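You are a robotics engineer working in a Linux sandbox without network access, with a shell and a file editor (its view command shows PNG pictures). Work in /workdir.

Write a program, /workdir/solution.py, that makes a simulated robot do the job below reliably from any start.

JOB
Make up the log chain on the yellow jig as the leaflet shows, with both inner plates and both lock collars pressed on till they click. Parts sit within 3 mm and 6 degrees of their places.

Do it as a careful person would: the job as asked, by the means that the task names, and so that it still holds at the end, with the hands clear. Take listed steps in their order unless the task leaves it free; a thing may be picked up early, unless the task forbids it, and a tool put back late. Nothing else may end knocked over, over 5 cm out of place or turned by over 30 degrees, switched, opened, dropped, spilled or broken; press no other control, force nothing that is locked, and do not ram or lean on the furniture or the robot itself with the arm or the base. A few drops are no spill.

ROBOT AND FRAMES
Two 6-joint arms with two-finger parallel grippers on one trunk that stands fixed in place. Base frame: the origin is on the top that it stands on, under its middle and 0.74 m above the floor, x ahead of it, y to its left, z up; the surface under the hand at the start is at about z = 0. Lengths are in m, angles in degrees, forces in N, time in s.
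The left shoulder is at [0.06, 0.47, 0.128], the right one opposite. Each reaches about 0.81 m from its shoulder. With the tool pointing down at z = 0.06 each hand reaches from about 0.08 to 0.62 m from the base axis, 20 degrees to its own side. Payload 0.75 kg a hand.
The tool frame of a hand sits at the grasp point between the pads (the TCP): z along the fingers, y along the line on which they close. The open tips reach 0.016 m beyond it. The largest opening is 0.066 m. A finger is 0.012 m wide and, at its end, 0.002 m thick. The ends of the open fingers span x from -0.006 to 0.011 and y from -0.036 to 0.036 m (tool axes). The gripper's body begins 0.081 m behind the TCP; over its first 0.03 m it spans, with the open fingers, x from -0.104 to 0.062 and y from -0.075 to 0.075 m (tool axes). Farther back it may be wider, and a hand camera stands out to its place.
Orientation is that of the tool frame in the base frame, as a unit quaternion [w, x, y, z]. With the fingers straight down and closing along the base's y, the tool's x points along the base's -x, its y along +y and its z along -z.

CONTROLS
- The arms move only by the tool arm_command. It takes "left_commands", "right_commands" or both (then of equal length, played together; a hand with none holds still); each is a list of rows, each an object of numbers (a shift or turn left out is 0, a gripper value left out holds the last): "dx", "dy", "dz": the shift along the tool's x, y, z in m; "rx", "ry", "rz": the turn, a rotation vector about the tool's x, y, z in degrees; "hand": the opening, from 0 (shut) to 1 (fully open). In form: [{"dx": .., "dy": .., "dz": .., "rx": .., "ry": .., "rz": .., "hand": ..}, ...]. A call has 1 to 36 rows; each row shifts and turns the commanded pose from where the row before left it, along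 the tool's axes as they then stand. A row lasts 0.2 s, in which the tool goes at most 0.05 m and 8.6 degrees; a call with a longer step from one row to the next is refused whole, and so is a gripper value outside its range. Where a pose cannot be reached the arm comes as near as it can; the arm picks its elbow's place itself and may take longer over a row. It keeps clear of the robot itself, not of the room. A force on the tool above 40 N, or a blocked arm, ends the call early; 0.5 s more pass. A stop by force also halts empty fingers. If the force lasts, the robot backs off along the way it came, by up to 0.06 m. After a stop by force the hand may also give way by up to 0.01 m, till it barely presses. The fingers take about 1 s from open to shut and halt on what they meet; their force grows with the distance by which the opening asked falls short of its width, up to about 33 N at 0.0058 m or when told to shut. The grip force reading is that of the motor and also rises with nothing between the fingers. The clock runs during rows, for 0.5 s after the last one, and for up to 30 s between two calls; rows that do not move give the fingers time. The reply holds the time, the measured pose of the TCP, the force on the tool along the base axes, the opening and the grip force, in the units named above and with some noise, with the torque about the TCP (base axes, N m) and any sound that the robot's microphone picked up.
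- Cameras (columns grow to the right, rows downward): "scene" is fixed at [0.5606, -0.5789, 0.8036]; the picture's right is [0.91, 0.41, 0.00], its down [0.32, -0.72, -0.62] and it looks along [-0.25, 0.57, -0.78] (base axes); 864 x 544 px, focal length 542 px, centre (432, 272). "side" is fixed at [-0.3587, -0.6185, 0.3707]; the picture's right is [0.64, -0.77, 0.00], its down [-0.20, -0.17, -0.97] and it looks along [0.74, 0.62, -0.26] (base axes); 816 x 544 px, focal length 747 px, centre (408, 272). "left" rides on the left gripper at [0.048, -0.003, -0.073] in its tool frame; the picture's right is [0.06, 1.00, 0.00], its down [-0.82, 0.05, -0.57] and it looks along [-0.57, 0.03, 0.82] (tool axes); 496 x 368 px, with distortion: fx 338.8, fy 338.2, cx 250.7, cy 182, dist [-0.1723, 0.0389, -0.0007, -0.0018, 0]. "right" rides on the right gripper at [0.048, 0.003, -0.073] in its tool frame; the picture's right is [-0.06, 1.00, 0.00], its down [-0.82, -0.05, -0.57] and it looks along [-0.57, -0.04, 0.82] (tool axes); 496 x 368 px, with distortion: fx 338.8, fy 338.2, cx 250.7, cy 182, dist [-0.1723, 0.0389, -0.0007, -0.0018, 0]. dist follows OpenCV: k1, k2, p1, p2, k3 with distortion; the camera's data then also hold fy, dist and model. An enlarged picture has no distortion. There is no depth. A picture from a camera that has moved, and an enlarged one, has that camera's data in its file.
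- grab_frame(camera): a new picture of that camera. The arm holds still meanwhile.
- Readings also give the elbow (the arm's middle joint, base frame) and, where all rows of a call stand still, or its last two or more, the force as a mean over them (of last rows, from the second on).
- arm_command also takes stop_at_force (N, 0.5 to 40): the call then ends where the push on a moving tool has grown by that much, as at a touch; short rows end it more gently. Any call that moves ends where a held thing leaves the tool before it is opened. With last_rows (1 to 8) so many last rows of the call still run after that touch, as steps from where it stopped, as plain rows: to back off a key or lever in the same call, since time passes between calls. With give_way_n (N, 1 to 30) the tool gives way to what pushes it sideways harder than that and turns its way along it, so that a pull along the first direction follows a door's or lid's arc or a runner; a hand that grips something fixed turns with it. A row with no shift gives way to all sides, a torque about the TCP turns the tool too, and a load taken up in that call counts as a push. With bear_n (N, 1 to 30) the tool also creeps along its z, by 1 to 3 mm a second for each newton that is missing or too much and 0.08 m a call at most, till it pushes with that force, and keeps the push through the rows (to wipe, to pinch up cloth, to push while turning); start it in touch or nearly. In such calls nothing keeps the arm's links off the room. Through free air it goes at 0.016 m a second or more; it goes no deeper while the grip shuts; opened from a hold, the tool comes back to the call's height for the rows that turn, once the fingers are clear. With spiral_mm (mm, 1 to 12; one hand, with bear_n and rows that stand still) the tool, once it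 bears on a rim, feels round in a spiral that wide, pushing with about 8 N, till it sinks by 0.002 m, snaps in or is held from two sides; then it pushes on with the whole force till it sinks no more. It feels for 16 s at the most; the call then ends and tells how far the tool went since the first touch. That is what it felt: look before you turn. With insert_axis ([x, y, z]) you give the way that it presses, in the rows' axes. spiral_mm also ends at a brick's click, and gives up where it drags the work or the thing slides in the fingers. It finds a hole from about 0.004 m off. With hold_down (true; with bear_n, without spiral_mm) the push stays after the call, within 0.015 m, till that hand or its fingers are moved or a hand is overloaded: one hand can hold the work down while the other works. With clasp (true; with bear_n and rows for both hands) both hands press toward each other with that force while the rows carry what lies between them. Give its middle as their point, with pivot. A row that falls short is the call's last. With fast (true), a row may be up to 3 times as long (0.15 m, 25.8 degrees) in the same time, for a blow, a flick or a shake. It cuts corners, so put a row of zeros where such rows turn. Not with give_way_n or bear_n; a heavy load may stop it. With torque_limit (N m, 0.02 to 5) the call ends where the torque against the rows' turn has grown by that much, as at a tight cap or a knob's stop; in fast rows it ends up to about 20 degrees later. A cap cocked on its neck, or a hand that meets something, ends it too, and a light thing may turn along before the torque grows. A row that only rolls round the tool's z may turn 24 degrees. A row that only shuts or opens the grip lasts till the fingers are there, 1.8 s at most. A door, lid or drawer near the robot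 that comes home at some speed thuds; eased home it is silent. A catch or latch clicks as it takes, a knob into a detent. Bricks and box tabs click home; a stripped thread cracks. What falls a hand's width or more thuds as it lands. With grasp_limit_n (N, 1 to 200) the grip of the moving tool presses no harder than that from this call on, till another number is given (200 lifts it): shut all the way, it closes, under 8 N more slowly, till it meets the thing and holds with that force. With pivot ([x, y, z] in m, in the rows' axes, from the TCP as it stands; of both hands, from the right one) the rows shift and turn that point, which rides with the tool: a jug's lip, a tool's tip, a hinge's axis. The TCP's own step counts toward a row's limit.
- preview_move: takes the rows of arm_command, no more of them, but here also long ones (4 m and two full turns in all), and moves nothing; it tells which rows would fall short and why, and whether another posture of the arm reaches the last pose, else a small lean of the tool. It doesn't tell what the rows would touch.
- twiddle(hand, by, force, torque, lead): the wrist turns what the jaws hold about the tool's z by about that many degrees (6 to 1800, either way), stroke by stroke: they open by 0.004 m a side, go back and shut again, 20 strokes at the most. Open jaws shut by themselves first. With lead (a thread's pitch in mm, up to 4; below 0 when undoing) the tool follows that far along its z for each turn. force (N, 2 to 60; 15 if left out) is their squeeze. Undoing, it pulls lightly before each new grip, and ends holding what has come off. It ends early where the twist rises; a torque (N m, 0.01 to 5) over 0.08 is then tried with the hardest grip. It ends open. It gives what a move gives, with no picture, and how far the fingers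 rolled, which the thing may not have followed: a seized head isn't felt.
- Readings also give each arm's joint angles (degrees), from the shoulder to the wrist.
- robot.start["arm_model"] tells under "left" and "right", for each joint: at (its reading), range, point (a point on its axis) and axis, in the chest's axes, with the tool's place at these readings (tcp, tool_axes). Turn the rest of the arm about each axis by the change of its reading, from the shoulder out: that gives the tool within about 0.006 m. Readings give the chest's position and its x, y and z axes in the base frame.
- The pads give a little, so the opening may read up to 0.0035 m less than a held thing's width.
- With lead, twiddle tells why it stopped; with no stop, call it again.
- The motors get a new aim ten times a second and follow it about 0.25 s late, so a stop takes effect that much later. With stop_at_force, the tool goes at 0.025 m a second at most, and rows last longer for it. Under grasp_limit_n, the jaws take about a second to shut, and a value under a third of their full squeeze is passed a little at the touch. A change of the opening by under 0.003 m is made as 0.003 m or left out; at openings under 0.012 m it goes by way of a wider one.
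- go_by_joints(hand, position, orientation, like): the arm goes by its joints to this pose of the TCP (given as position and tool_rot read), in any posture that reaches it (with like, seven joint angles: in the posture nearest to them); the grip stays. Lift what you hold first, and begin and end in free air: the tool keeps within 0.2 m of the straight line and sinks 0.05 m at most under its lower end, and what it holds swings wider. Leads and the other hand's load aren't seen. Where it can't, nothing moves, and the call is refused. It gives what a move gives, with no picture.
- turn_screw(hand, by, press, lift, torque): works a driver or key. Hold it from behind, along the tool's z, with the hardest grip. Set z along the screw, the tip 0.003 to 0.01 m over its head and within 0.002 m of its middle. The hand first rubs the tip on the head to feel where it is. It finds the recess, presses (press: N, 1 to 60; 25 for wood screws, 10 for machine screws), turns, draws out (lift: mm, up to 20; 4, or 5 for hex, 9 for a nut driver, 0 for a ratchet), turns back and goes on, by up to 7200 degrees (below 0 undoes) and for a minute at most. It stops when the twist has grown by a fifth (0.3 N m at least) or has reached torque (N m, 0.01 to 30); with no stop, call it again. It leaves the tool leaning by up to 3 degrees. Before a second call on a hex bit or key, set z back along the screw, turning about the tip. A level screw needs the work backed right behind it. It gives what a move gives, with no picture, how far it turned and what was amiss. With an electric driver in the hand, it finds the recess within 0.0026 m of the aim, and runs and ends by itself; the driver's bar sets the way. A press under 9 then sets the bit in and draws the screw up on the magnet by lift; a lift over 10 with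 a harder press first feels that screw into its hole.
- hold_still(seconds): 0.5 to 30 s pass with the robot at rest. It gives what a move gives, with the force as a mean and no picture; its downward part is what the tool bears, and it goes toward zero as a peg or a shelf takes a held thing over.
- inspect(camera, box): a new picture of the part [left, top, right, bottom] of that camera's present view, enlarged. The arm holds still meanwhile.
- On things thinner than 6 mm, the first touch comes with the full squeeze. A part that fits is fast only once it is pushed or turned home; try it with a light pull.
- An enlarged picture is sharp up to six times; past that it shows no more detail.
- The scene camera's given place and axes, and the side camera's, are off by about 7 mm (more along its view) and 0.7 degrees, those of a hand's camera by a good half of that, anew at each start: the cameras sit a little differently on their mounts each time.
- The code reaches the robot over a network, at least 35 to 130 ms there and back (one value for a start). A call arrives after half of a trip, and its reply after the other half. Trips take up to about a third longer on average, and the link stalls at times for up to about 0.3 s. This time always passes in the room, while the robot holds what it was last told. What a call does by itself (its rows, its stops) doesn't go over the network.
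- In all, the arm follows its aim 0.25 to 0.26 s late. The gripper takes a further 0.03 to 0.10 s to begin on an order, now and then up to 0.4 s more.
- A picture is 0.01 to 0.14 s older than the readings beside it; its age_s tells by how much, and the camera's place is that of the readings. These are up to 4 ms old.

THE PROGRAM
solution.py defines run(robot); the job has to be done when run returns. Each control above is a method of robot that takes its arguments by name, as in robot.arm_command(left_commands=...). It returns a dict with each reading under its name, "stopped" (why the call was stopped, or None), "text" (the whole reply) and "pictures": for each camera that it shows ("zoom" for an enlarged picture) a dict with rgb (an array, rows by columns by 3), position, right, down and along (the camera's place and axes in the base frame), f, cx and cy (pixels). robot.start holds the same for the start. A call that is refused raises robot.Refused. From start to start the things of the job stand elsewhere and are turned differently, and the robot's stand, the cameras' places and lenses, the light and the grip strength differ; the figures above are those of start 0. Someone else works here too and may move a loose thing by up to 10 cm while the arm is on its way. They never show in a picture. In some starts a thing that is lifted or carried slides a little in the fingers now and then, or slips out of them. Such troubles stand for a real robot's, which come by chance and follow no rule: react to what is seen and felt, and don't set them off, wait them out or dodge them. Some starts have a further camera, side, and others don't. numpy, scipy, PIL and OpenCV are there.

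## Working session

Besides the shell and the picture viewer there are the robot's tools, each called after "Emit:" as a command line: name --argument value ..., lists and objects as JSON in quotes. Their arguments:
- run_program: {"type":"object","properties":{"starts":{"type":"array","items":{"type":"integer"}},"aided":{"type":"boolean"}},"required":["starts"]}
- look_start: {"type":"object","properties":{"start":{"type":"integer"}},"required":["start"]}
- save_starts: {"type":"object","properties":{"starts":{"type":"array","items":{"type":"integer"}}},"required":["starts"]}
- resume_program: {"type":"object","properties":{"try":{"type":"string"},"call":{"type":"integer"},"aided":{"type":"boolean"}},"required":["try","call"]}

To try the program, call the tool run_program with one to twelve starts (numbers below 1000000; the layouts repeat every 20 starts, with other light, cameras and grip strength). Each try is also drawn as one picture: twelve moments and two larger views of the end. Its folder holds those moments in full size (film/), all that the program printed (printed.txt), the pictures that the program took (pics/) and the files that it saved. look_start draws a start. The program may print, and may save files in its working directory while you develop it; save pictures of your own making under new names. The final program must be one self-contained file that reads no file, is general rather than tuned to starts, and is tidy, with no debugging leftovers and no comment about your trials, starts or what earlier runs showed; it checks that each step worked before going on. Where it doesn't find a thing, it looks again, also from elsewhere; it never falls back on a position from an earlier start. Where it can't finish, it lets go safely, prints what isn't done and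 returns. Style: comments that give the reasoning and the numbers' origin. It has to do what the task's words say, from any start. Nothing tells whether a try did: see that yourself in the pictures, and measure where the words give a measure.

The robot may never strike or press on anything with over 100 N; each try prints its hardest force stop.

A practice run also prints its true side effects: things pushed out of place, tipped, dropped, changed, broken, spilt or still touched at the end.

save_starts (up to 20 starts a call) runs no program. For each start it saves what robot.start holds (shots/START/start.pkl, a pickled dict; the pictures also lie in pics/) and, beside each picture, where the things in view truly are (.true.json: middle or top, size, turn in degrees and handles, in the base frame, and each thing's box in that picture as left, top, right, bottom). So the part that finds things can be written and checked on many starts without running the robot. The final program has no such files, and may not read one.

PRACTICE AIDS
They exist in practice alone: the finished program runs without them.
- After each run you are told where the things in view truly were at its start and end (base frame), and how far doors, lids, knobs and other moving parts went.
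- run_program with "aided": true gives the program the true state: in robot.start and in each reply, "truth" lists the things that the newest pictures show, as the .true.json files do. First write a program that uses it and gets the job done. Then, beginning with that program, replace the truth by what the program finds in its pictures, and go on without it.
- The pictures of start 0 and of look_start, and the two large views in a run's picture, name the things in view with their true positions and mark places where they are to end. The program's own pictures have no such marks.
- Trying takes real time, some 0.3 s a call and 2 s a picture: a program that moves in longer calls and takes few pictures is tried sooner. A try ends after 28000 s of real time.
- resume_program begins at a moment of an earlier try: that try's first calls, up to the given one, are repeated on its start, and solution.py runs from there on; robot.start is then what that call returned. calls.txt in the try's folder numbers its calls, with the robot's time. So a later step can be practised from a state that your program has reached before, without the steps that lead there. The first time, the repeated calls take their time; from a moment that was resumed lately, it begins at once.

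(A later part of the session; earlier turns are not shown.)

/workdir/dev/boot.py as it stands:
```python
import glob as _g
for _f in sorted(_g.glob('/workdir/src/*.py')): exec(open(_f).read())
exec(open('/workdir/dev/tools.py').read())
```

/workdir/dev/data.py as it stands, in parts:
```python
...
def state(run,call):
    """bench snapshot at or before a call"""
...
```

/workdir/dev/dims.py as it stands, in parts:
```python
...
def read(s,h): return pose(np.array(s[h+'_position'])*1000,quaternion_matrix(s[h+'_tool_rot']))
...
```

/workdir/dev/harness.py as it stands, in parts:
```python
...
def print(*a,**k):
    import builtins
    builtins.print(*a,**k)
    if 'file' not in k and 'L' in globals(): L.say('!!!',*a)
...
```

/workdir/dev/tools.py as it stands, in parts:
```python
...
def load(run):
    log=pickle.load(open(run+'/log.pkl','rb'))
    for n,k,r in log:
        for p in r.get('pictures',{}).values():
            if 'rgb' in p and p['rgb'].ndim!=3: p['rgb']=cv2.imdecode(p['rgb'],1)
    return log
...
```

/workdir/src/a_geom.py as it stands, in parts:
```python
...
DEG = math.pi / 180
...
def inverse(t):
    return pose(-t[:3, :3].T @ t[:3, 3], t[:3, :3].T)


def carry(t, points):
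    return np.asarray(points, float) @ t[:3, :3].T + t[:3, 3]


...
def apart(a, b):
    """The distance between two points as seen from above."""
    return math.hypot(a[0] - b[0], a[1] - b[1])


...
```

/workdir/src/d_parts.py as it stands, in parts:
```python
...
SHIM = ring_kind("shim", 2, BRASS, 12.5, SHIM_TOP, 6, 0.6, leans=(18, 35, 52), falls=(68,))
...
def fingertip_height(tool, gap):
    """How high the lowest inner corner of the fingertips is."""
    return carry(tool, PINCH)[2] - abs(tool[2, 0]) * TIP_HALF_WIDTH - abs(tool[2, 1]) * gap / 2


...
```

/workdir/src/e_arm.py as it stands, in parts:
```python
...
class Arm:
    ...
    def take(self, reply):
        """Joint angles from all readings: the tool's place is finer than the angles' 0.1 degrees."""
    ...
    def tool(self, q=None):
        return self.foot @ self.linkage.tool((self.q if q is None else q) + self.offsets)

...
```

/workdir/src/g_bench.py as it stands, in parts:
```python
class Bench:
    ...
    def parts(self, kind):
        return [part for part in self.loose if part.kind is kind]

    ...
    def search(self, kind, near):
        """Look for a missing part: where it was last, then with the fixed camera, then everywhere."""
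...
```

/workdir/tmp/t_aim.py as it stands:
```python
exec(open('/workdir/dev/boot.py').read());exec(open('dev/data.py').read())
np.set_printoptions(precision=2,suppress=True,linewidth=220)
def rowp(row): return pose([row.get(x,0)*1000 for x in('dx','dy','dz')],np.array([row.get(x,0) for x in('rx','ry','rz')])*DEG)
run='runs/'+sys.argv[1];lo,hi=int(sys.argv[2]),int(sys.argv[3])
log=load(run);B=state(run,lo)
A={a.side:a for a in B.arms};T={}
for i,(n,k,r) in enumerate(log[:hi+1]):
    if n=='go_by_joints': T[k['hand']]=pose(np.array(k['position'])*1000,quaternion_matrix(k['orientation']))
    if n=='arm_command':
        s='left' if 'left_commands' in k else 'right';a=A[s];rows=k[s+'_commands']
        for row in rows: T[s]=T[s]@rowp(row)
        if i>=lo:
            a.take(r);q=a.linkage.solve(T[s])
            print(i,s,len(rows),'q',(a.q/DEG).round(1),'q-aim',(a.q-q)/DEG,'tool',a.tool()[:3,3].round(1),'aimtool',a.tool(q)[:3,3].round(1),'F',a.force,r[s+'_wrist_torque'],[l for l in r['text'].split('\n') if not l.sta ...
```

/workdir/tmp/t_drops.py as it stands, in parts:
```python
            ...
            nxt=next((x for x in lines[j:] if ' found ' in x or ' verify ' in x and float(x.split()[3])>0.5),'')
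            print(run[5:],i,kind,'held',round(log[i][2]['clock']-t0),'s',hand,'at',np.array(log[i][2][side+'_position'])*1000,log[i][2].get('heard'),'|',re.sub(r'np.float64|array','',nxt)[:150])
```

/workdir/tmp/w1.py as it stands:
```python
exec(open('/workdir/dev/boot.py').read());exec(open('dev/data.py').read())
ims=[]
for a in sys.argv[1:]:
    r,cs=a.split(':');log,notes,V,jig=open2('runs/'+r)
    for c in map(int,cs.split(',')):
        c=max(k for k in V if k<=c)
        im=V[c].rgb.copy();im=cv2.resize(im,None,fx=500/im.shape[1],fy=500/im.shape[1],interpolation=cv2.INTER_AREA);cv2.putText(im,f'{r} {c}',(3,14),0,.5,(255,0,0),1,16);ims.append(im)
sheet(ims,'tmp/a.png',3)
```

```bash
cd /workdir; awk '$1>=485 && $1<=620' runs/020_start22/trace.txt | cut -c1-210 | sed 's/np.float64//g' | head -120
```

```text
485 955s  lower short 0.18 miss 0.67 F [-0.2  2.5  2.4]
486 957s  lower short 0.47 miss 0.39 F [0.4 1.4 1.5]
487 958s  gap 32.00 -> 31.40 0.0
490 962s  chain 0.66 [0.86 0.77 0.79] drift [-0.31 -0.09  0.52] [ 0.13 -0.11 -0.13]
490 962s  verify 0.69 [ 0.73  0.12 -0.  ] [ 0.   -0.   -0.07]
490 962s === advance shim 1
490 962s grip 2.27 right [130. -16.   1.] lean 10 partlean 0 gap 35.00 tips 0.00 q [74. 39. 80. 17. 61. 80.] cpu 0.17
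492 964s  close [('shim', 0.75, 129.3, -15.2, 1.3, 0)]
492 964s grip 2.27 right [129. -15.   1.] lean 10 partlean 0 gap 35.00 tips 0.00 q [74. 39. 80. 17. 61. 81.] cpu 0.10
495 973s  settle 0.32
496 973s  last look [-0.1   0.3   0.17]
498 976s  lower short 0.97 miss 1.74 F [0.6 1.8 8.2]
499 977s  gap 0 -> 6.20 33.3
500 978s  gap 35.00 -> 34.70 0.1
500 978s !!! shim: the fingers closed to 6 mm
501 981s === advance shim 1
501 981s grip 3.38 right [129. -15.   1.] lean 20 partlean 0 gap 35.00 tips 0.00 q [  71.   40.   80.   28.   63. -107.] cpu 0.38
503 987s  close [('shim', 0.77, 125.6, -33.3, 1.3, 0)]
503 987s grip 2.25 right [126. -33.   1.] lean 10 partlean 0 gap 35.00 tips 0.00 q [74. 38. 82. 17. 63. 67.] cpu 0.13
506 998s  settle 0.99
507 998s  last look [-1.21  0.49  0.14]
509 1002s  settle 0.69
512 1006s  lower short 0.88 miss 1.20 F [0.7 0.9 9.4]
513 1008s  gap 0 -> 0.00 24.7
514 1009s  gap 35.00 -> 34.70 0.0
514 1009s !!! shim: the fingers closed to 0 mm
515 1012s === advance shim 1
515 1012s grip 3.38 right [124. -33.   1.] lean 20 partlean 0 gap 35.00 tips -0.00 q [  71.   37.   85.   29.   61. -108.] cpu 0.48
517 1018s  close [('shim', 0.77, 124.4, -13.0, 1.3, 0)]
517 1018s grip 3.42 right [124. -13.   1.] lean 20 partlean 0 gap 35.00 tips 0.00 q [73. 50. 63. 19. 82. 37.] cpu 0.25
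520 1028s  settle 1.16
521 1028s  last look [-0.84  0.11  0.56]
525 1032s  lower short 0.81 miss 1.20 F [-1.4 -3.9  7.4]
526 1033s  gap 0 -> 0.00 25.4
527 1035s  gap 35.00 -> 34.70 0.0
527 1035s !!! shim: the fingers closed to 0 mm
528 1037s === advance shim 1
528 1037s grip 3.53 right [124. -13.   2.] lean 20 partlean 0 gap 35.00 tips -0.00 q [72. 35. 91. 30. 49. 99.] cpu 0.59
530 1043s  close [('shim', 0.78, 115.4, -4.6, 1.3, 0)]
530 1043s grip 3.44 right [115.  -5.   1.] lean 20 partlean 0 gap 35.00 tips 0.00 q [73. 47. 68. 24. 75. 53.] cpu 0.31
534 1056s  settle 2.83
535 1056s  last look [-0.01  0.51  0.38]
537 1060s  settle 1.16
539 1063s  lower short 1.03 miss 1.39 F [ 1.1  1.5 10.8]
540 1064s  gap 0 -> 0.00 24.3
541 1066s  gap 35.00 -> 34.40 0.0
541 1066s !!! shim: the fingers closed to 0 mm
542 1068s === advance shim 1
542 1068s grip 3.47 right [115.  -4.   2.] lean 20 partlean 0 gap 35.00 tips -0.00 q [72. 41. 80. 29. 62. 77.] cpu 0.66
544 1077s  close [('shim', 0.78, 107.8, -4.6, 1.3, 0)]
544 1077s grip 3.48 right [108.  -5.   1.] lean 20 partlean 0 gap 35.00 tips -0.00 q [73. 40. 81. 29. 61. 78.] cpu 0.35
548 1090s  settle 0.93
549 1090s  last look [-0.16  0.73  0.29]
551 1094s  settle 0.59
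554 1098s  lower short 1.26 miss 1.06 F [1.5 0.2 9.3]
555 1099s  gap 0 -> 0.00 25.4
556 1101s  gap 35.00 -> 34.70 0.1
556 1101s !!! shim: the fingers closed to 0 mm
557 1103s === advance shim 1
557 1103s grip 5.43 right [108.  -4.   2.] lean 20 partlean 0 gap 35.00 tips -0.00 q [74. 47. 69. 24. 75. 54.] cpu 1.15
559 1110s  close [('shim', 0.78, 109.1, 9.0, 1.3, 0)]
559 1110s grip 3.46 right [109.   9.   1.] lean 20 partlean 0 gap 35.00 tips 0.00 q [73. 46. 70. 26. 71. 65.] cpu 0.33
563 1124s  settle 0.32
564 1124s  last look [-0.1   0.82  0.26]
567 1128s  lower short 1.17 miss 0.37 F [ 1.6  0.2 10.1]
568 1128s   ## stopped in row 2 (right hand): the held thing left the tool; the commanded pose is now the measured one []
569 1130s !!! shim: stopped in row 2 (right hand): the held thing left the tool; the commanded pose is now the measured one
570 1133s === advance shim 1
570 1133s grip 3.48 right [109.  10.   2.] lean 20 partlean 0 gap 35.00 tips 0.00 q [74. 40. 81. 29. 56. 90.] cpu 0.80
573 1139s  close [('shim', 0.71, 105.9, 13.5, 1.3, 0)]
573 1139s grip 3.87 right [106.  13.   1.] lean 20 partlean 0 gap 35.00 tips 0.00 q [74. 42. 78. 29. 60. 84.] cpu 0.45
575 1146s  settle 1.05
576 1146s  last look [0.09 0.09 0.35]
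578 1148s  lower short 1.16 miss 1.22 F [0.5 0.2 8.4]
579 1150s  gap 0 -> 0.00 23.8
580 1151s  gap 35.00 -> 34.70 0.1
580 1151s !!! shim: the fingers closed to 0 mm
581 1154s === advance shim 1
581 1154s grip 4.65 left [106.  14.   2.] lean 20 partlean 0 gap 35.00 tips 0.00 q [-74.  38.  86. -25.  56. -79.] cpu 1.26
584 1164s  close [('shim', 0.78, 98.7, 0.6, 1.3, 0)]
584 1164s grip 7.52 left [99.  1.  1.] lean 30 partlean 0 gap 35.00 tips 0.00 q [-72.  37.  90. -40.  50. -78.] cpu 0.86
588 1178s  settle 2.03
589 1178s  last look [-0.32 -0.67  1.06]
590 1181s  settle 1.05
594 1185s  lower short 1.33 miss 1.46 F [ 2.8  4.  10.6]
595 1186s  gap 0 -> 23.50 33.8
597 1188s  in hand 0.78 [ 1.22  0.1  16.95] [ 29.44   2.6  -49.08] gap 23.50
597 1188s placing ((2.58), array([353.,   5.,  51.]))
600 1202s  settle 6.73
601 1202s  in hand 0.79 [ 1.61  0.04 17.13] [ 30.3    2.55 -48.56] gap 23.50
601 1202s  chain 0.82 [0.   0.67 0.  ] drift [ 0.39 -0.35  0.98] [0.18 0.1  0.02]
601 1202s  sight off [-0.07 -5.89 22.13]
605 1215s  settle 0.97
606 1215s  in hand 0.70 [ 1.61  0.04 17.13] [ 30.3    2.55 -48.56] gap 23.50
606 1215s  chain 0.82 [0.   0.66 0.  ] drift [ 0.42 -0.44  0.76] [0.2  0.09 0.02]
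606 1215s  sight off [ 0.93  0.19 20.51]
610 1219s  lower short 3.10 miss 0.85 F [-1.7  0.4  7.3]
611 1222s  wiggle 3 at [ 0.49  1.21 -6.21] F [ 2.3 -5.1  0.4]
615 1227s  lower short 0.87 miss 0.82 F [-0.5 -2.1  7.2]
616 1228s  gap 32.00 -> 31.40 0.1
619 1232s  chain 0.56 [0.74 0.69 0.71] drift [ 0.24  0.37 -0.26] [ 0.01  0.04 -0.09]
619 1232s  verify 0.72 [-0.53  0.71 -0.  ] [-0.   -0.   -0.07]
619 1232s === advance spur plate 1
```

```bash
cd /workdir; export OPENBLAS_NUM_THREADS=1; python3 tmp/w1.py 020_start22:492,496,503,507,517,521,535,549,564; cat > tmp/t_shim.py <<'E'
exec(open('/workdir/dev/boot.py').read());exec(open('dev/data.py').read())
import re
np.set_printoptions(precision=2,suppress=True,linewidth=220)
# every closing on a shim: tool tilt, fingertip heights, result
for run in sorted(sum((glob.glob(f'runs/{p}_start*') for p in sys.argv[1:]),[])):
    lines=open(run+'/trace.txt').read().split('\n');kind='';log=None
    for j,l in enumerate(lines):
        m=re.search(r'advance (.*) \d',l)
        if m: kind=m.group(1)
        if kind=='shim' and ' gap 0 ->' in l:
            log=log or load(run);i=int(l.split()[0]);B=state(run,i);k=log[i][1];s='left' if 'left_commands' in k else 'right'
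            a=[a for a in B.arms if a.side==s][0]
            out=[]
            for c in (i-1,i):
                a.take(log[c][2]);T=a.tool();out.append((round(fingertip_height(T,25),2),a.force[2]))
            g=[x for x in lines[:j] if ' grip ' in x][-1];pl=re.search(r'partlean (\d+)',g).group(1)
            print(run[5:],i,s[0],'pitch %5.1f roll %5.1f'%(math.asin(T[2,0])/DEG,math.asin(T[2,1])/DEG),'partlean',pl,out,l.split('->')[1])
E
python3 tmp/t_shim.py 018 019 020
```

```text
018_start10 393 r pitch -10.7 roll   0.1 partlean 21 [(np.float64(10.05), np.float64(2.1)), (np.float64(8.75), np.float64(2.6))]  23.80 33.4
018_start10 422 l pitch -30.5 roll   0.3 partlean 0 [(np.float64(1.5), np.float64(8.7)), (np.float64(1.59), np.float64(6.3))]  23.50 33.3
018_start11 390 l pitch   0.1 roll   0.1 partlean 0 [(np.float64(1.15), np.float64(8.9)), (np.float64(0.92), np.float64(7.4))]  23.80 32.9
018_start14 423 l pitch  -0.2 roll   0.1 partlean 0 [(np.float64(0.39), np.float64(8.3)), (np.float64(0.3), np.float64(7.8))]  23.60 32.5
018_start14 451 r pitch -12.5 roll   0.2 partlean 33 [(np.float64(2.89), np.float64(2.3)), (np.float64(1.76), np.float64(3.0))]  23.60 32.9
018_start15 440 l pitch  -0.1 roll   0.1 partlean 0 [(np.float64(1.55), np.float64(8.5)), (np.float64(1.5), np.float64(8.2))]  23.70 32.8
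018_start15 466 r pitch -10.3 roll  -0.1 partlean 0 [(np.float64(0.59), np.float64(8.2)), (np.float64(0.43), np.float64(7.1))]  23.70 33.3
018_start17 469 l pitch  10.0 roll   0.0 partlean 0 [(np.float64(12.64), np.float64(8.1)), (np.float64(12.65), np.float64(7.2))]  23.80 33.1
018_start17 497 l pitch  -0.0 roll   0.2 partlean 0 [(np.float64(0.49), np.float64(9.6)), (np.float64(0.48), np.float64(10.0))]  23.80 32.8
018_start17 525 l pitch   9.7 roll  -0.1 partlean 0 [(np.float64(12.92), np.float64(9.0)), (np.float64(12.89), np.float64(8.2))]  23.80 33.0
018_start18 369 l pitch  -0.2 roll   0.1 partlean 0 [(np.float64(1.35), np.float64(9.4)), (np.float64(1.42), np.float64(7.4))]  23.70 27.5
018_start18 392 r pitch   0.1 roll  -0.0 partlean 0 [(np.float64(0.7), np.float64(8.7)), (np.float64(0.49), np.float64(8.7))]  24.10 28.5
018_start18 408 r pitch  -0.0 roll   0.0 partlean 0 [(np.float64(0.46), np.float64(9.7)), (np.float64(0.63), np.float64(8.3))]  24.10 28.5
018_start4 453 l pitch   0.2 roll   0.1 partlean 0 [(np.float64(0.33), np.float64(9.2)), (np.float64(0.37), np.float64(9.8))]  23.30 32.6
018_start4 480 l pitch  15.3 roll   3.1 partlean 35 [(np.float64(4.11), np.float64(2.5)), (np.float64(2.27), np.float64(2.3))]  23.50 32.0
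018_start7 393 l pitch   0.0 roll  -0.1 partlean 0 [(np.float64(0.93), np.float64(8.5)), (np.float64(0.83), np.float64(9.9))]  23.80 32.9
018_start7 416 l pitch -10.4 roll   0.4 partlean 0 [(np.float64(0.88), np.float64(10.4)), (np.float64(0.77), np.float64(9.6))]  23.80 33.0
018_start7 429 l pitch -10.3 roll   0.2 partlean 0 [(np.float64(0.8), np.float64(10.9)), (np.float64(0.62), np.float64(7.6))]  23.80 33.3
018_start8 380 l pitch  -0.2 roll   0.2 partlean 0 [(np.float64(0.81), np.float64(9.7)), (np.float64(0.65), np.float64(11.1))]  23.50 32.6
018_start8 404 l pitch -10.2 roll   0.1 partlean 0 [(np.float64(0.68), np.float64(9.9)), (np.float64(0.67), np.float64(8.0))]  23.70 33.0
019_start20 424 r pitch   0.1 roll  -0.0 partlean 0 [(np.float64(-0.06), np.float64(12.2)), (np.float64(-0.21), np.float64(9.0))]  23.80 32.6
019_start20 446 l pitch  -0.3 roll   0.1 partlean 0 [(np.float64(0.54), np.float64(8.6)), (np.float64(0.51), np.float64(7.4))]  23.40 33.3
019_start21 390 l pitch   0.0 roll   0.1 partlean 0 [(np.float64(0.21), np.float64(8.5)), (np.float64(0.34), np.float64(7.3))]  23.80 33.3
019_start21 413 l pitch  -0.1 roll   0.2 partlean 0 [(np.float64(1.4), np.float64(11.2)), (np.float64(1.32), np.float64(10.6))]  23.80 32.8
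019_start23 521 l pitch  -0.0 roll   0.1 partlean 0 [(np.float64(1.96), np.float64(9.9)), (np.float64(1.89), np.float64(9.5))]  23.60 33.3
019_start23 546 l pitch  30.3 roll  -0.2 partlean 0 [(np.float64(0.57), np.float64(8.1)), (np.float64(0.75), np.float64(9.2))]  23.60 33.1
019_start26 353 r pitch   0.2 roll  -0.1 partlean 0 [(np.float64(-0.19), np.float64(9.4)), (np.float64(-0.2), np.float64(6.1))]  23.70 32.8
019_start26 377 l pitch   9.9 roll   0.0 partlean 0 [(np.float64(0.54), np.float64(11.3)), (np.float64(0.8), np.float64(11.4))]  23.90 32.9
019_start28 377 l pitch  -0.5 roll   0.0 partlean 0 [(np.float64(0.87), np.float64(12.1)), (np.float64(1.12), np.float64(10.1))]  23.70 32.3
019_start28 405 l pitch -10.4 roll   0.1 partlean 0 [(np.float64(0.94), np.float64(11.0)), (np.float64(0.95), np.float64(6.3))]  23.70 31.5
019_start29 424 l pitch  -0.4 roll   0.1 partlean 0 [(np.float64(0.46), np.float64(12.2)), (np.float64(0.36), np.float64(12.5))]  23.60 32.9
019_start29 450 r pitch  -0.0 roll  -0.1 partlean 0 [(np.float64(0.44), np.float64(8.6)), (np.float64(0.52), np.float64(8.0))]  23.60 32.9
019_start31 354 l pitch  -0.2 roll   0.1 partlean 0 [(np.float64(0.72), np.float64(13.0)), (np.float64(0.6), np.float64(11.2))]  23.70 32.6
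019_start31 375 l pitch -21.4 roll   4.3 partlean 52 [(np.float64(4.32), np.float64(2.3)), (np.float64(3.01), np.float64(1.3))]  23.70 32.5
019_start31 395 r pitch  -0.3 roll  -0.1 partlean 0 [(np.float64(0.49), np.float64(9.6)), (np.float64(0.47), np.float64(7.5))]  23.70 33.2
019_start32 364 l pitch  -0.1 roll   0.2 partlean 0 [(np.float64(1.15), np.float64(11.2)), (np.float64(1.18), np.float64(8.7))]  23.70 33.2
019_start32 386 l pitch   0.1 roll   0.1 partlean 0 [(np.float64(1.02), np.float64(8.8)), (np.float64(1.04), np.float64(7.4))]  23.80 32.8
019_start33 380 l pitch  -0.1 roll   0.1 partlean 0 [(np.float64(0.49), np.float64(10.2)), (np.float64(0.5), np.float64(9.2))]  23.90 28.3
019_start33 403 r pitch -10.2 roll  -0.0 partlean 0 [(np.float64(-0.15), np.float64(9.3)), (np.float64(-0.22), np.float64(5.8))]  23.60 28.1
019_start36 409 l pitch  -0.3 roll   0.2 partlean 0 [(np.float64(-0.31), np.float64(10.3)), (np.float64(-0.44), np.float64(8.1))]  23.80 33.3
019_start36 435 l pitch -10.7 roll   0.1 partlean 0 [(np.float64(1.42), np.float64(10.4)), (np.float64(1.28), np.float64(8.4))]  22.90 33.2
019_start39 471 r pitch  -0.0 roll  -0.0 partlean 0 [(np.float64(0.94), np.float64(9.6)), (np.float64(1.11), np.float64(7.9))]  23.70 33.0
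019_start39 497 l pitch  26.2 roll   1.7 partlean 36 [(np.float64(3.48), np.float64(1.9)), (np.float64(2.24), np.float64(1.5))]  23.70 32.9
020_start22 472 r pitch  -0.1 roll  -0.1 partlean 0 [(np.float64(-0.15), np.float64(9.2)), (np.float64(-0.11), np.float64(8.0))]  23.50 33.0
020_start22 499 r pitch  10.6 roll   1.3 partlean 0 [(np.float64(0.11), np.float64(8.2)), (np.float64(6.68), np.float64(13.1))]  6.20 33.3
020_start22 513 r pitch   9.7 roll   0.7 partlean 0 [(np.float64(-0.03), np.float64(9.4)), (np.float64(1.56), np.float64(8.0))]  0.00 24.7
020_start22 526 r pitch  19.6 roll   0.4 partlean 0 [(np.float64(0.34), np.float64(7.4)), (np.float64(2.23), np.float64(7.4))]  0.00 25.4
020_start22 540 r pitch  20.1 roll   0.8 partlean 0 [(np.float64(0.34), np.float64(10.8)), (np.float64(0.66), np.float64(8.7))]  0.00 24.3
020_start22 555 r pitch  20.4 roll   0.5 partlean 0 [(np.float64(0.54), np.float64(9.3)), (np.float64(2.04), np.float64(8.1))]  0.00 25.4
020_start22 579 r pitch  20.2 roll   0.8 partlean 0 [(np.float64(0.39), np.float64(8.4)), (np.float64(1.95), np.float64(7.4))]  0.00 23.8
020_start22 595 l pitch  30.3 roll  -0.3 partlean 0 [(np.float64(1.38), np.float64(10.6)), (np.float64(1.1), np.float64(7.4))]  23.50 33.8
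020_start23 375 l pitch  -0.4 roll   0.1 partlean 0 [(np.float64(2.06), np.float64(10.7)), (np.float64(2.02), np.float64(8.9))]  23.20 32.5
020_start23 400 l pitch  30.1 roll  -0.3 partlean 0 [(np.float64(0.86), np.float64(11.2)), (np.float64(0.79), np.float64(13.0))]  23.60 32.8
020_start24 361 l pitch  -0.0 roll   0.1 partlean 0 [(np.float64(0.9), np.float64(8.8)), (np.float64(0.84), np.float64(8.8))]  23.80 29.7
020_start24 384 r pitch  14.5 roll  -1.4 partlean 35 [(np.float64(3.3), np.float64(1.4)), (np.float64(1.83), np.float64(1.9))]  23.50 30.2
020_start25 324 l pitch -21.3 roll  -1.4 partlean 31 [(np.float64(2.68), np.float64(1.1)), (np.float64(2.46), np.float64(3.8))]  23.50 32.9
020_start25 347 l pitch -20.4 roll   0.1 partlean 0 [(np.float64(1.04), np.float64(8.7)), (np.float64(1.03), np.float64(5.2))]  23.50 33.6
020_start30 407 r pitch  10.8 roll  -1.1 partlean 21 [(np.float64(8.23), np.float64(1.7)), (np.float64(6.75), np.float64(2.8))]  23.80 28.2
020_start30 433 l pitch -30.4 roll   0.0 partlean 0 [(np.float64(1.57), np.float64(8.5)), (np.float64(1.56), np.float64(4.9))]  23.80 28.0
020_start34 342 l pitch  -0.3 roll   0.1 partlean 0 [(np.float64(0.28), np.float64(10.3)), (np.float64(0.15), np.float64(8.3))]  23.80 32.9
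020_start34 367 r pitch -11.0 roll   5.8 partlean 32 [(np.float64(4.66), np.float64(2.3)), (np.float64(4.12), np.float64(5.1))]  23.80 33.1
020_start35 386 l pitch  -0.5 roll   0.0 partlean 0 [(np.float64(1.29), np.float64(12.0)), (np.float64(1.32), np.float64(10.6))]  23.80 33.1
020_start35 412 r pitch -10.4 roll  -0.1 partlean 0 [(np.float64(0.59), np.float64(8.2)), (np.float64(0.61), np.float64(7.0))]  23.80 33.1
020_start37 404 l pitch  10.4 roll   0.3 partlean 0 [(np.float64(12.49), np.float64(9.4)), (np.float64(12.57), np.float64(8.4))]  23.60 32.7
020_start37 422 l pitch  10.0 roll  -0.3 partlean 0 [(np.float64(12.62), np.float64(8.3)), (np.float64(12.2), np.float64(8.3))]  23.60 33.2
020_start37 447 l pitch -10.3 roll   0.1 partlean 0 [(np.float64(0.42), np.float64(12.2)), (np.float64(0.42), np.float64(7.2))]  23.60 32.8
020_start38 413 l pitch  -0.1 roll   0.1 partlean 0 [(np.float64(1.05), np.float64(9.0)), (np.float64(1.22), np.float64(9.6))]  23.60 32.9
020_start38 435 r pitch   0.1 roll   0.0 partlean 0 [(np.float64(0.48), np.float64(9.9)), (np.float64(0.36), np.float64(7.1))]  23.80 32.9
020_start39 377 r pitch  -0.5 roll  -0.2 partlean 0 [(np.float64(0.71), np.float64(9.1)), (np.float64(0.65), np.float64(9.1))]  23.10 32.6
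020_start39 401 l pitch  25.9 roll   1.3 partlean 36 [(np.float64(3.2), np.float64(2.7)), (np.float64(2.3), np.float64(3.8))]  23.70 33.3
020_start41 460 l pitch  -0.4 roll   0.3 partlean 0 [(np.float64(0.91), np.float64(8.4)), (np.float64(0.78), np.float64(6.1))]  23.00 32.7
020_start41 482 l pitch  -0.1 roll   0.2 partlean 0 [(np.float64(1.45), np.float64(8.1)), (np.float64(1.46), np.float64(8.4))]  23.70 33.2
```

View /workdir/tmp/a.png

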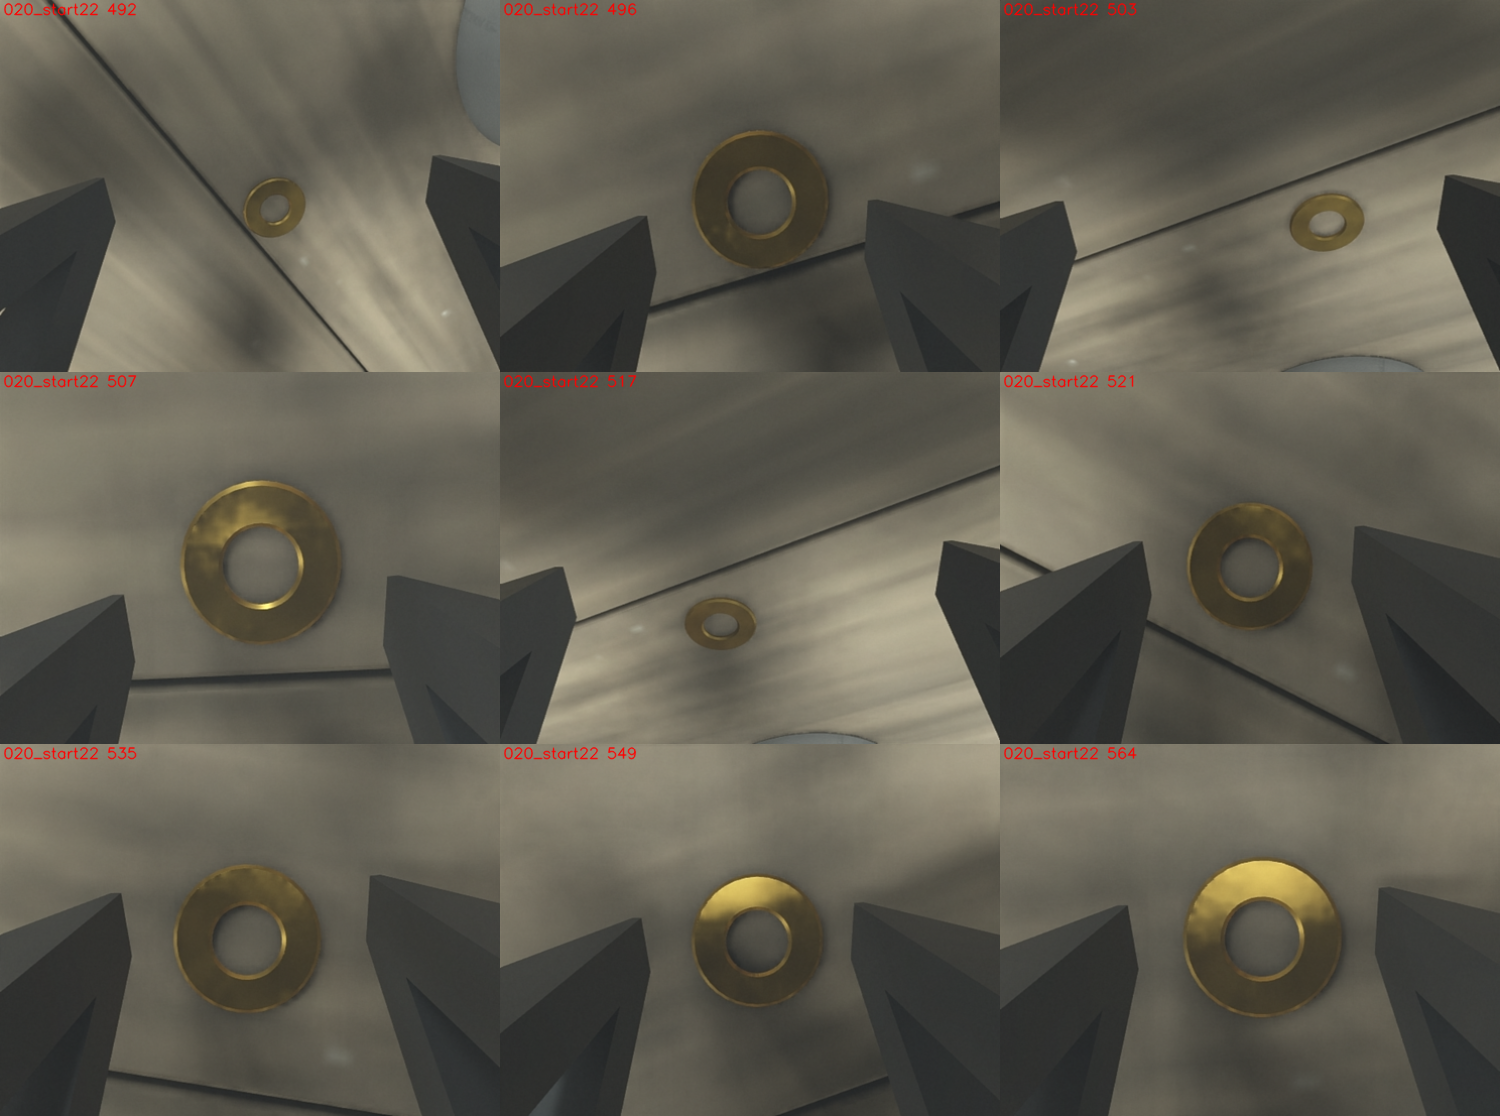

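```bash
cd /workdir; export OPENBLAS_NUM_THREADS=1; python3 tmp/t_aim.py 020_start22 493 500 | cut -c1-260;  python3 tmp/t_aim.py 020_start22 508 513| cut -c1-260; python3 tmp/t_aim.py 020_start22 522 526| cut -c1-260; python3 tmp/t_aim.py 020_start22 590 595| cut -c1-260; grep -n "calibrated" runs/020_start22/trace.txt
```

```text
493 right 13 q [73.4 35.8 79.  17.2 65.6 81.8] q-aim [-0.39  0.27  1.22  0.35 -0.27 -0.28] tool [139.3 -19.   49.7] aimtool [138.7 -12.8  57.5] F [-2.5 -7.  -0.6] [0.05, -0.02, 0.02] []
494 right 8 q [73.8 37.6 79.  17.2 63.8 81.5] q-aim [ 0.24  0.39  0.06  0.08 -0.09  0.2 ] tool [137.7 -15.4  35.3] aimtool [140.  -15.2  38.7] F [-0.4  0.8  2.1] [-0.07, -0.01, -0.02] []
495 right 8 q [73.8 37.7 79.3 17.  63.9 81.6] q-aim [ 0.22  0.42  0.2   0.12 -0.25  0.13] tool [137.7 -17.5  33. ] aimtool [139.9 -17.   37.3] F [0.6 0.8 1.6] [-0.03, 0.03, 0.0] []
497 right 7 q [73.7 39.5 79.9 17.8 61.4 80.8] q-aim [ 0.09  0.48 -0.28  0.56  0.04 -0.04] tool [137.7 -15.3  16.1] aimtool [139.8 -16.6  18.4] F [-0.2  0.5  5.3] [-0.16, 0.02, 0.02] []
498 right 1 q [73.7 39.5 79.9 17.9 61.3 80.8] q-aim [ 0.06  0.37 -0.29  0.63  0.12 -0.03] tool [137.7 -15.3  16.1] aimtool [139.8 -16.6  17.4] F [0.6 1.8 8.2] [-0.24, 0.01, 0.03] []
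499 right 2 q [73.4 38.6 79.9 18.  61.1 80.7] q-aim [-0.25 -0.47 -0.29  0.8  -0.1  -0.12] tool [140.3 -13.3  22.9] aimtool [139.8 -16.6  17.4] F [ 0.2 -2.6 13.1] [-0.26, 0.01, -0.01] []
500 right 2 q [73.4 39.2 79.9 17.7 60.9 80.7] q-aim [-0.27  0.1  -0.27  0.5  -0.3  -0.12] tool [141.3 -14.1  18.1] aimtool [139.8 -16.6  17.4] F [1.1 1.4 4.9] [-0.04, 0.0, -0.07] []
508 right 8 q [74.1 36.2 81.6 16.4 65.5 67.2] q-aim [ 0.22  0.57 -0.14  0.38  0.11  0.11] tool [132.7 -34.   33.5] aimtool [135.5 -34.3  37. ] F [-0.6 -0.1  2.8] [-0.07, 0.0, 0.02] []
509 right 8 q [74.1 36.2 81.2 16.1 65.8 67.8] q-aim [ 0.27  0.42 -0.3   0.05  0.29  0.53] tool [133.6 -32.8  35.6] aimtool [135.8 -33.3  37.4] F [-0.2  0.7  1.3] [-0.09, -0.02, -0.03] []
510 right 7 q [74.1 38.1 82.3 16.5 62.8 66.7] q-aim [ 0.18  0.51 -0.33  0.17  0.13  0.07] tool [134.1 -32.3  16. ] aimtool [135.8 -33.3  18.4] F [0.4 2.6 6.1] [-0.19, -0.05, 0.0] []
511 right 1 q [74.  38.1 82.3 16.6 62.8 66.7] q-aim [ 0.15  0.42 -0.38  0.24  0.29  0.09] tool [134.  -32.3  16. ] aimtool [135.8 -33.3  17.4] F [0.6 2.3 7. ] [-0.24, -0.06, 0.04] []
512 right 1 q [74.  38.1 82.3 16.6 62.7 66.7] q-aim [ 0.15  0.31 -0.41  0.23  0.36  0.12] tool [134.  -32.2  16. ] aimtool [135.8 -33.3  16.4] F [0.7 0.9 9.4] [-0.31, -0.07, 0.07] []
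513 right 2 q [74.  37.7 82.5 16.7 62.4 66.6] q-aim [ 0.06  0.   -0.27  0.32  0.03  0.11] tool [134.7 -31.4  17.7] aimtool [135.8 -33.3  16.4] F [ 0.7 -0.7  8. ] [-0.04, -0.08, 0.02] []
522 right 7 q [73.5 49.5 63.7 19.3 81.9 37.3] q-aim [ 0.15  0.55 -0.35  0.15  0.05  0.07] tool [130.5  -9.9  15.8] aimtool [132.  -10.9  18.6] F [-0.6  1.1  4.7] [-0.05, 0.0, 0.01] []
523 right 1 q [73.5 49.5 63.7 19.4 81.9 37.2] q-aim [ 0.11  0.47 -0.39  0.25  0.18  0.01] tool [130.4  -9.9  15.7] aimtool [132.  -10.9  17.6] F [0.4 0.6 5.9] [-0.02, 0.02, 0.0] []
524 right 1 q [73.5 49.5 63.7 19.4 81.9 37.2] q-aim [ 0.11  0.38 -0.44  0.24  0.31  0.04] tool [130.4  -9.9  15.7] aimtool [132.  -10.9  16.6] F [0.7 0.5 7.8] [-0.06, 0.01, 0.03] []
525 right 1 q [73.5 49.5 63.7 19.4 81.9 37.2] q-aim [ 0.11  0.3  -0.49  0.24  0.44  0.07] tool [130.4  -9.9  15.7] aimtool [132.  -10.9  15.6] F [-1.4 -3.9  7.4] [0.02, -0.05, 0.0] []
526 right 2 q [73.  49.3 63.6 19.5 81.8 37.2] q-aim [-0.42  0.11 -0.6   0.37  0.34  0.09] tool [134.6  -9.2  17.7] aimtool [132.  -10.9  15.6] F [ 0.7 -1.4  7.4] [-0.14, -0.03, 0.08] []
590 left 8 q [-72.1  35.4  89.2 -38.4  52.2 -80.6] q-aim [ 0.14  1.17 -1.28  0.05  0.83 -0.33] tool [105.1   5.2  33.1] aimtool [103.9   8.2  36.1] F [ 1.  -0.7  2.2] [0.06, 0.02, -0.03] []
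591 left 7 q [-72.1  37.3  89.9 -39.7  50.2 -78.3] q-aim [ 0.11  0.98 -1.36  0.17  1.12 -0.38] tool [104.6   5.4  15.8] aimtool [104.    8.3  17.2] F [1.4 2.3 5.9] [0.11, -0.02, 0.03] []
592 left 1 q [-72.1  37.3  90.  -39.8  50.2 -78.2] q-aim [ 0.13  0.86 -1.37  0.14  1.22 -0.32] tool [104.6   5.4  15.8] aimtool [104.    8.3  16.2] F [1.6 1.7 5.9] [0.07, -0.05, -0.03] []
593 left 1 q [-72.   37.3  90.  -39.9  50.2 -78.1] q-aim [ 0.17  0.77 -1.39  0.11  1.35 -0.35] tool [104.6   5.4  15.8] aimtool [104.    8.3  15.2] F [1.5 1.7 6.2] [0.05, -0.04, -0.01] []
594 left 1 q [-72.   37.3  90.1 -40.2  50.1 -77.8] q-aim [ 0.24  0.65 -1.33 -0.1   1.37 -0.17] tool [104.7   5.3  15.7] aimtool [104.    8.3  14.2] F [ 2.8  4.  10.6] [0.05, -0.06, 0.02] []
595 left 2 q [-71.9  37.4  90.1 -40.4  49.7 -77.8] q-aim [ 0.29  0.71 -1.34 -0.33  1.03 -0.18] tool [105.5   4.1  15.5] aimtool [104.    8.3  14.2] F [0.6 2.6 7.4] [-0.08, -0.1, 0.0] []
1:24 36s calibrated left 18 1.69
2:57 84s calibrated right 18 1.22
```

```bash
cd /workdir; export OPENBLAS_NUM_THREADS=1; cat > tmp/t_shim.py <<'E'
exec(open('/workdir/dev/boot.py').read());exec(open('dev/data.py').read())
import re
np.set_printoptions(precision=2,suppress=True,linewidth=220)
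for run in sorted(sum((glob.glob(f'runs/{p}*') for p in sys.argv[1:]),[])):
    lines=open(run+'/trace.txt').read().split('\n');kind='';log=None
    for j,l in enumerate(lines):
        m=re.search(r'advance (.*) \d',l)
        if m: kind=m.group(1)
        if kind=='shim' and ' gap 0 ->' in l:
            log=log or load(run);i=int(l.split()[0]);B=state(run,i);k=log[i][1];s='left' if 'left_commands' in k else 'right'
            a=[a for a in B.arms if a.side==s][0]
            g=[x for x in lines[:j] if ' grip ' in x][-1];pl=re.search(r'partlean (\d+)',g).group(1)
            if pl!='0': continue
            a.take(log[i-1][2]);T=a.tool();tq=np.array(log[i-1][2][s+'_wrist_torque']);F=a.force
            ll=max(int(x.split()[0]) for x in lines[:j] if 'last look' in x)
            a.take(log[ll][2]);tq0=np.array(log[ll][2][s+'_wrist_torque']);F0=a.force
            a.take(log[i][2]);T2=a.tool()
            part=min(B.parts(SHIM),key=lambda p:apart(p.middle,T[:3,3]))
            dt=(tq-tq0)@T[:3,:3]*1000;dF=(F-F0)@T[:3,:3]
            print(run[5:],i,s[0],'pitch %5.1f roll %5.2f h %5.2f'%(math.asin(T[2,0])/DEG,math.asin(T[2,1])/DEG,fingertip_height(T,35)),'tq',dt.round(),'F',dF.round(1),'moved',carry(inverse(T),T2[:3,3]),l.split('->')[1])
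E
python3 tmp/t_shim.py 020_start 019_start2
```

```text
Traceback (most recent call last):
  File "/workdir/tmp/t_shim.py", line 16, in <module>
    a.take(log[ll][2]);tq0=np.array(log[ll][2][s+'_wrist_torque']);F0=a.force
    ~~~~~~^^^^^^^^^^^^
  File "<string>", line 76, in take
  File "<string>", line 74, in reading
KeyError: 'right_joint angles'
```

```bash
cd /workdir; export OPENBLAS_NUM_THREADS=1; sed -i 's/a.take(log\[ll\]\[2\]);tq0/ll=max(c for c in range(ll) if log[c][0]=="arm_command");a.take(log[ll][2]);tq0/' tmp/t_shim.py; python3 tmp/t_shim.py 020_start 019_start2
```

```text
019_start20 424 r pitch   0.2 roll -0.13 h -0.07 tq [-101.   81.  -51.] F [  1.5   0.4 -10. ] moved [-0.18 -1.8   0.18]  23.80 32.6
019_start20 446 l pitch  -0.2 roll  0.11 h  0.53 tq [ 47.  65. -50.] F [-1.7 -0.2 -7.2] moved [ 0.01 -0.66  0.02]  23.40 33.3
019_start21 390 l pitch   0.1 roll  0.32 h  0.18 tq [179.  34.  30.] F [-1.1  0.7 -6.1] moved [-0.06 -4.07 -0.09]  23.80 33.3
019_start21 413 l pitch   0.0 roll  0.28 h  1.38 tq [ 249.  105. -179.] F [-0.1  1.  -9.6] moved [-0.24 -0.84  0.08]  23.80 32.8
019_start23 521 l pitch   0.1 roll -0.17 h  1.95 tq [-134.   40. -130.] F [ 1.6  1.1 -6.7] moved [-0.36  3.14  0.07]  23.60 33.3
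019_start23 546 l pitch  30.1 roll -0.24 h  0.55 tq [-148.  -14.  -97.] F [ 2.4  1.3 -5.2] moved [0.41 0.43 0.07]  23.60 33.1
019_start26 353 r pitch  -0.0 roll -0.05 h -0.20 tq [ 37.  81. -60.] F [-1.  -0.9 -7.2] moved [ 0.34 -0.11  0.  ]  23.70 32.8
019_start26 377 l pitch  10.2 roll  0.16 h  0.53 tq [243.  42. -48.] F [ 2.  -0.1 -9.1] moved [-0.14 -1.9  -0.26]  23.90 32.9
019_start28 377 l pitch  -0.2 roll -0.10 h  0.86 tq [-241.  251.  -39.] F [  1.    0.5 -10. ] moved [-0.61  0.72 -0.28]  23.70 32.3
019_start28 405 l pitch -10.0 roll -0.17 h  0.93 tq [-247.  170.  -28.] F [ 0.9 -1.4 -9.8] moved [-1.25  1.64  0.18]  23.70 31.5
019_start29 424 l pitch  -0.3 roll  0.04 h  0.45 tq [-208.  217.  -19.] F [ 1.6 -0.7 -9.7] moved [-0.25 -1.84  0.06]  23.60 32.9
019_start29 450 r pitch   0.1 roll -0.08 h  0.43 tq [ 36. 106.  60.] F [ 0.   1.5 -7.3] moved [-0.13  0.03 -0.08]  23.60 32.9
020_start22 472 r pitch  -0.0 roll  0.09 h -0.16 tq [167. 120. -70.] F [ 2.2 -1.2 -7.2] moved [-0.16 -2.85 -0.06]  23.50 33.0
020_start22 499 r pitch  10.5 roll  0.20 h  0.10 tq [201. -70.   7.] F [ 1.4  1.  -6.4] moved [-0.82  2.54 -7.05]  6.20 33.3
020_start22 513 r pitch   9.8 roll  0.22 h -0.05 tq [220. -65. -33.] F [ 0.3  0.5 -7.1] moved [-0.42  0.77 -1.79]  0.00 24.7
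020_start22 526 r pitch  19.8 roll  0.06 h  0.33 tq [ -12. -160.  -58.] F [ 4.7 -2.3 -4.5] moved [-3.   -1.54 -3.2 ]  0.00 25.4
020_start22 540 r pitch  20.3 roll  0.47 h  0.30 tq [321. -44. -10.] F [ 1.4  1.2 -8.7] moved [-4.14 -1.5  -1.99]  0.00 24.3
020_start22 555 r pitch  20.2 roll  0.08 h  0.54 tq [-74. -14.  37.] F [ 1.2 -0.9 -7.4] moved [-0.98  1.48 -2.03]  0.00 25.4
020_start22 579 r pitch  20.1 roll  0.53 h  0.35 tq [ 200.   16. -118.] F [ 1.2 -0.2 -6.7] moved [-0.11  0.39 -1.74]  0.00 23.8
020_start22 595 l pitch  30.2 roll -0.13 h  1.37 tq [ 70. -58.  29.] F [ 0.5  3.1 -8.8] moved [-0.15 -1.41  0.21]  23.50 33.8
020_start23 375 l pitch  -0.4 roll  0.22 h  2.04 tq [182. 160.  39.] F [ 1.7  0.4 -8.4] moved [0.02 1.   0.06]  23.20 32.5
020_start23 400 l pitch  30.0 roll  0.02 h  0.86 tq [-64.   3.   9.] F [ 3.5  1.9 -8.5] moved [ 0.12 -0.36  0.11]  23.60 32.8
020_start24 361 l pitch   0.1 roll -0.27 h  0.88 tq [-186.  124. -111.] F [ 1.7 -0.  -5.9] moved [-0.22  4.78  0.09]  23.80 29.7
020_start25 347 l pitch -19.9 roll -0.10 h  1.03 tq [-217.  147.  -81.] F [-2.8 -0.8 -6.1] moved [-0.87  0.56  0.3 ]  23.50 33.6
020_start30 433 l pitch -30.2 roll -0.03 h  1.57 tq [-156.  117. -106.] F [-0.4 -0.  -6.8] moved [ 0.11  2.67 -0.05]  23.80 28.0
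020_start34 342 l pitch  -0.1 roll -0.01 h  0.28 tq [-163.  127.  -70.] F [ 2.5  1.  -7.7] moved [-0.8  -0.08  0.09]  23.80 32.9
020_start35 386 l pitch  -0.0 roll -0.05 h  1.29 tq [-112.  105.  -70.] F [ 0.6 -0.3 -8.9] moved [-0.59  0.77 -0.09]  23.80 33.1
020_start35 412 r pitch -10.0 roll  0.08 h  0.58 tq [172. 179.  51.] F [-2.3  0.5 -6.4] moved [-0.93 -5.29  0.09]  23.80 33.1
020_start37 404 l pitch  10.2 roll -0.00 h 12.49 tq [-72. -63.  18.] F [ 0.6 -1.7 -7.9] moved [-0.5   1.55 -0.24]  23.60 32.7
020_start37 422 l pitch  10.1 roll -0.02 h 12.62 tq [254. -59. -67.] F [ 2.2  0.8 -6.5] moved [-0.13 -1.7   0.35]  23.60 33.2
020_start37 447 l pitch -10.3 roll  0.12 h  0.41 tq [ -23.  189. -260.] F [  0.7  -0.9 -10.6] moved [-0.07 -0.11  0.01]  23.60 32.8
020_start38 413 l pitch   0.1 roll -0.03 h  1.04 tq [-124.  116.  -80.] F [ 1.9  0.  -7. ] moved [-0.72  1.57 -0.21]  23.60 32.9
020_start38 435 r pitch   0.0 roll  0.32 h  0.45 tq [210.  76.  11.] F [ 1.5  0.8 -8.2] moved [-0.8  -2.71  0.16]  23.80 32.9
020_start39 377 r pitch  -0.3 roll  0.06 h  0.70 tq [ 51. 105.  50.] F [ 1.   0.8 -7.3] moved [-0.79 -2.86  0.01]  23.10 32.6
020_start41 460 l pitch  -0.2 roll  0.72 h  0.85 tq [159. 125.  21.] F [ 0.9 -0.1 -6.7] moved [-0.04 -5.36  0.13]  23.00 32.7
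020_start41 482 l pitch  -0.1 roll  0.25 h  1.42 tq [194.  63. -40.] F [ 1.4  0.1 -6. ] moved [-0.42 -1.39 -0.  ]  23.70 33.2
```

```bash
cd /workdir; export OPENBLAS_NUM_THREADS=1; cat > tmp/t_s2.py <<'E'
exec(open('/workdir/dev/boot.py').read());exec(open('dev/data.py').read())
np.set_printoptions(precision=2,suppress=True,linewidth=220)
run='runs/020_start22';log=load(run)
def truth(i):
    for c in range(i,0,-1):
        t=log[c][2].get('truth')
        if t:
            s=[np.array(x['centre'])*1000 for x in t if x['name']=='brass shim' and x['centre'][0]<0.2]
            if s: return c,s[0]
for i,nxt,ll in ((499,503,496),(513,517,507),(526,530,521),(540,544,535),(555,559,549),(568,573,564),(579,584,576)):
    B=state(run,i);a=B.arms[1];a.take(log[i-1][2]);T=a.tool()
    notes=pickle.load(open(run+'/notes.pkl','rb'))
    def seen(c):
        n=[n for n in notes if n[1]=='loose' and n[0]<=c][-1]
        return [carry(p,Z) for k,p,*_ in n[2] if k=='shim'][0]
    print(i,'before',carry(inverse(T),seen(i)),'after',carry(inverse(T),seen(nxt)),truth(ll),seen(i),truth(nxt),seen(nxt))
E
python3 tmp/t_s2.py
```

```text
499 before [ 5.27 -1.97 16.3 ] after [  4.54 -20.49  16.1 ] (496, array([131., -14.,   1.])) [129.32 -15.15   1.  ] (503, array([126., -32.,   1.])) [125.6  -33.31   1.  ]
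513 before [ 5.77 -1.03 16.18] after [ 6.51 19.34 16.38] (507, array([126., -32.,   1.])) [125.6  -33.31   1.  ] (517, array([125., -12.,   1.])) [124.42 -12.96   1.  ]
526 before [ 1.33  0.53 16.15] after [ 4.38 12.4  17.26] (521, array([125., -12.,   1.])) [124.42 -12.96   1.  ] (530, array([117.,  -3.,   1.])) [115.43  -4.56   1.  ]
540 before [ 1.83 -1.86 16.43] after [ 8.8  -0.18 19.02] (535, array([117.,  -3.,   1.])) [115.43  -4.56   1.  ] (544, array([109.,  -3.,   1.])) [107.81  -4.58   1.  ]
555 before [ 1.97 -0.91 16.62] after [ 4.66 12.44 17.63] (549, array([109.,  -3.,   1.])) [107.81  -4.58   1.  ] (559, array([110.,  10.,   1.])) [109.12   9.     1.  ]
568 before [ 1.63 -0.88 16.41] after [ 4.69  3.55 17.56] (564, array([110.,  10.,   1.])) [109.12   9.     1.  ] (573, array([107.,  14.,   1.])) [105.88  13.46   1.  ]
579 before [ 1.99 -1.21 16.56] after [  3.53 -15.84  16.98] (576, array([107.,  14.,   1.])) [105.88  13.46   1.  ] (584, array([100.,   5.,   1.])) [98.73  0.6   1.  ]
```

```bash
cd /workdir; f(){ awk -v a=$2 -v b=$3 '$1>=a && $1<=b' runs/020_start$1/trace.txt | sed 's/np.float64//g;s/array//g' | cut -c1-190; }; grep -n '!!!' runs/020_start{30,37,38,41}/trace.txt | cut -c1-150; 
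```

```text
runs/020_start30/trace.txt:93:171 317s !!! roller: it isn't between the fingers
runs/020_start30/trace.txt:253:347 637s !!! shim: it isn't between the fingers
runs/020_start30/trace.txt:261:359 673s !!! shim: it isn't between the fingers
runs/020_start30/trace.txt:269:370 707s !!! shim: it isn't between the fingers
runs/020_start30/trace.txt:277:381 739s !!! shim: it isn't between the fingers
runs/020_start30/trace.txt:285:392 771s !!! shim: it isn't between the fingers
runs/020_start30/trace.txt:423:542 1042s !!! The chain is made up; both inner plates and both collars have clicked.
runs/020_start30/trace.txt:424:542 1042s !!! real 1725 cpu 145
runs/020_start37/trace.txt:206:289 480s !!! inner plate: it isn't where it was
runs/020_start37/trace.txt:213:299 509s !!! inner plate: it isn't where it was
runs/020_start37/trace.txt:219:307 533s !!! inner plate: it isn't where it was
runs/020_start37/trace.txt:278:390 701s !!! shim: it isn't where it was
runs/020_start37/trace.txt:290:406 736s !!! shim: stopped in row 4 (left hand): the held thing left the tool; the commanded pose is now the measured o
runs/020_start37/trace.txt:428:559 989s !!! The chain is made up; both inner plates and both collars have clicked.
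runs/020_start37/trace.txt:429:559 989s !!! real 1706 cpu 145
runs/020_start38/trace.txt:30:108 185s !!! pin link: it hasn't gone home
runs/020_start38/trace.txt:428:562 1000s !!! The chain is made up; both inner plates and both collars have clicked.
runs/020_start38/trace.txt:429:562 1000s !!! real 1660 cpu 80
runs/020_start41/trace.txt:25:104 197s !!! pin link: it stops 4 mm short
runs/020_start41/trace.txt:39:119 227s !!! pin link: it stops 4 mm short
runs/020_start41/trace.txt:70:141 272s !!! pin link: it can't be held over its place
runs/020_start41/trace.txt:101:162 315s !!! pin link: it can't be held over its place
runs/020_start41/trace.txt:132:189 376s !!! pin link: it can't be held over its place
runs/020_start41/trace.txt:142:197 394s !!! pin link: it isn't where it was
runs/020_start41/trace.txt:192:243 472s !!! bush link: it isn't where it was
runs/020_start41/trace.txt:533:612 1108s !!! The chain is made up; both inner plates and both collars have clicked.
runs/020_start41/trace.txt:534:612 1108s !!! real 1797 cpu 99
```

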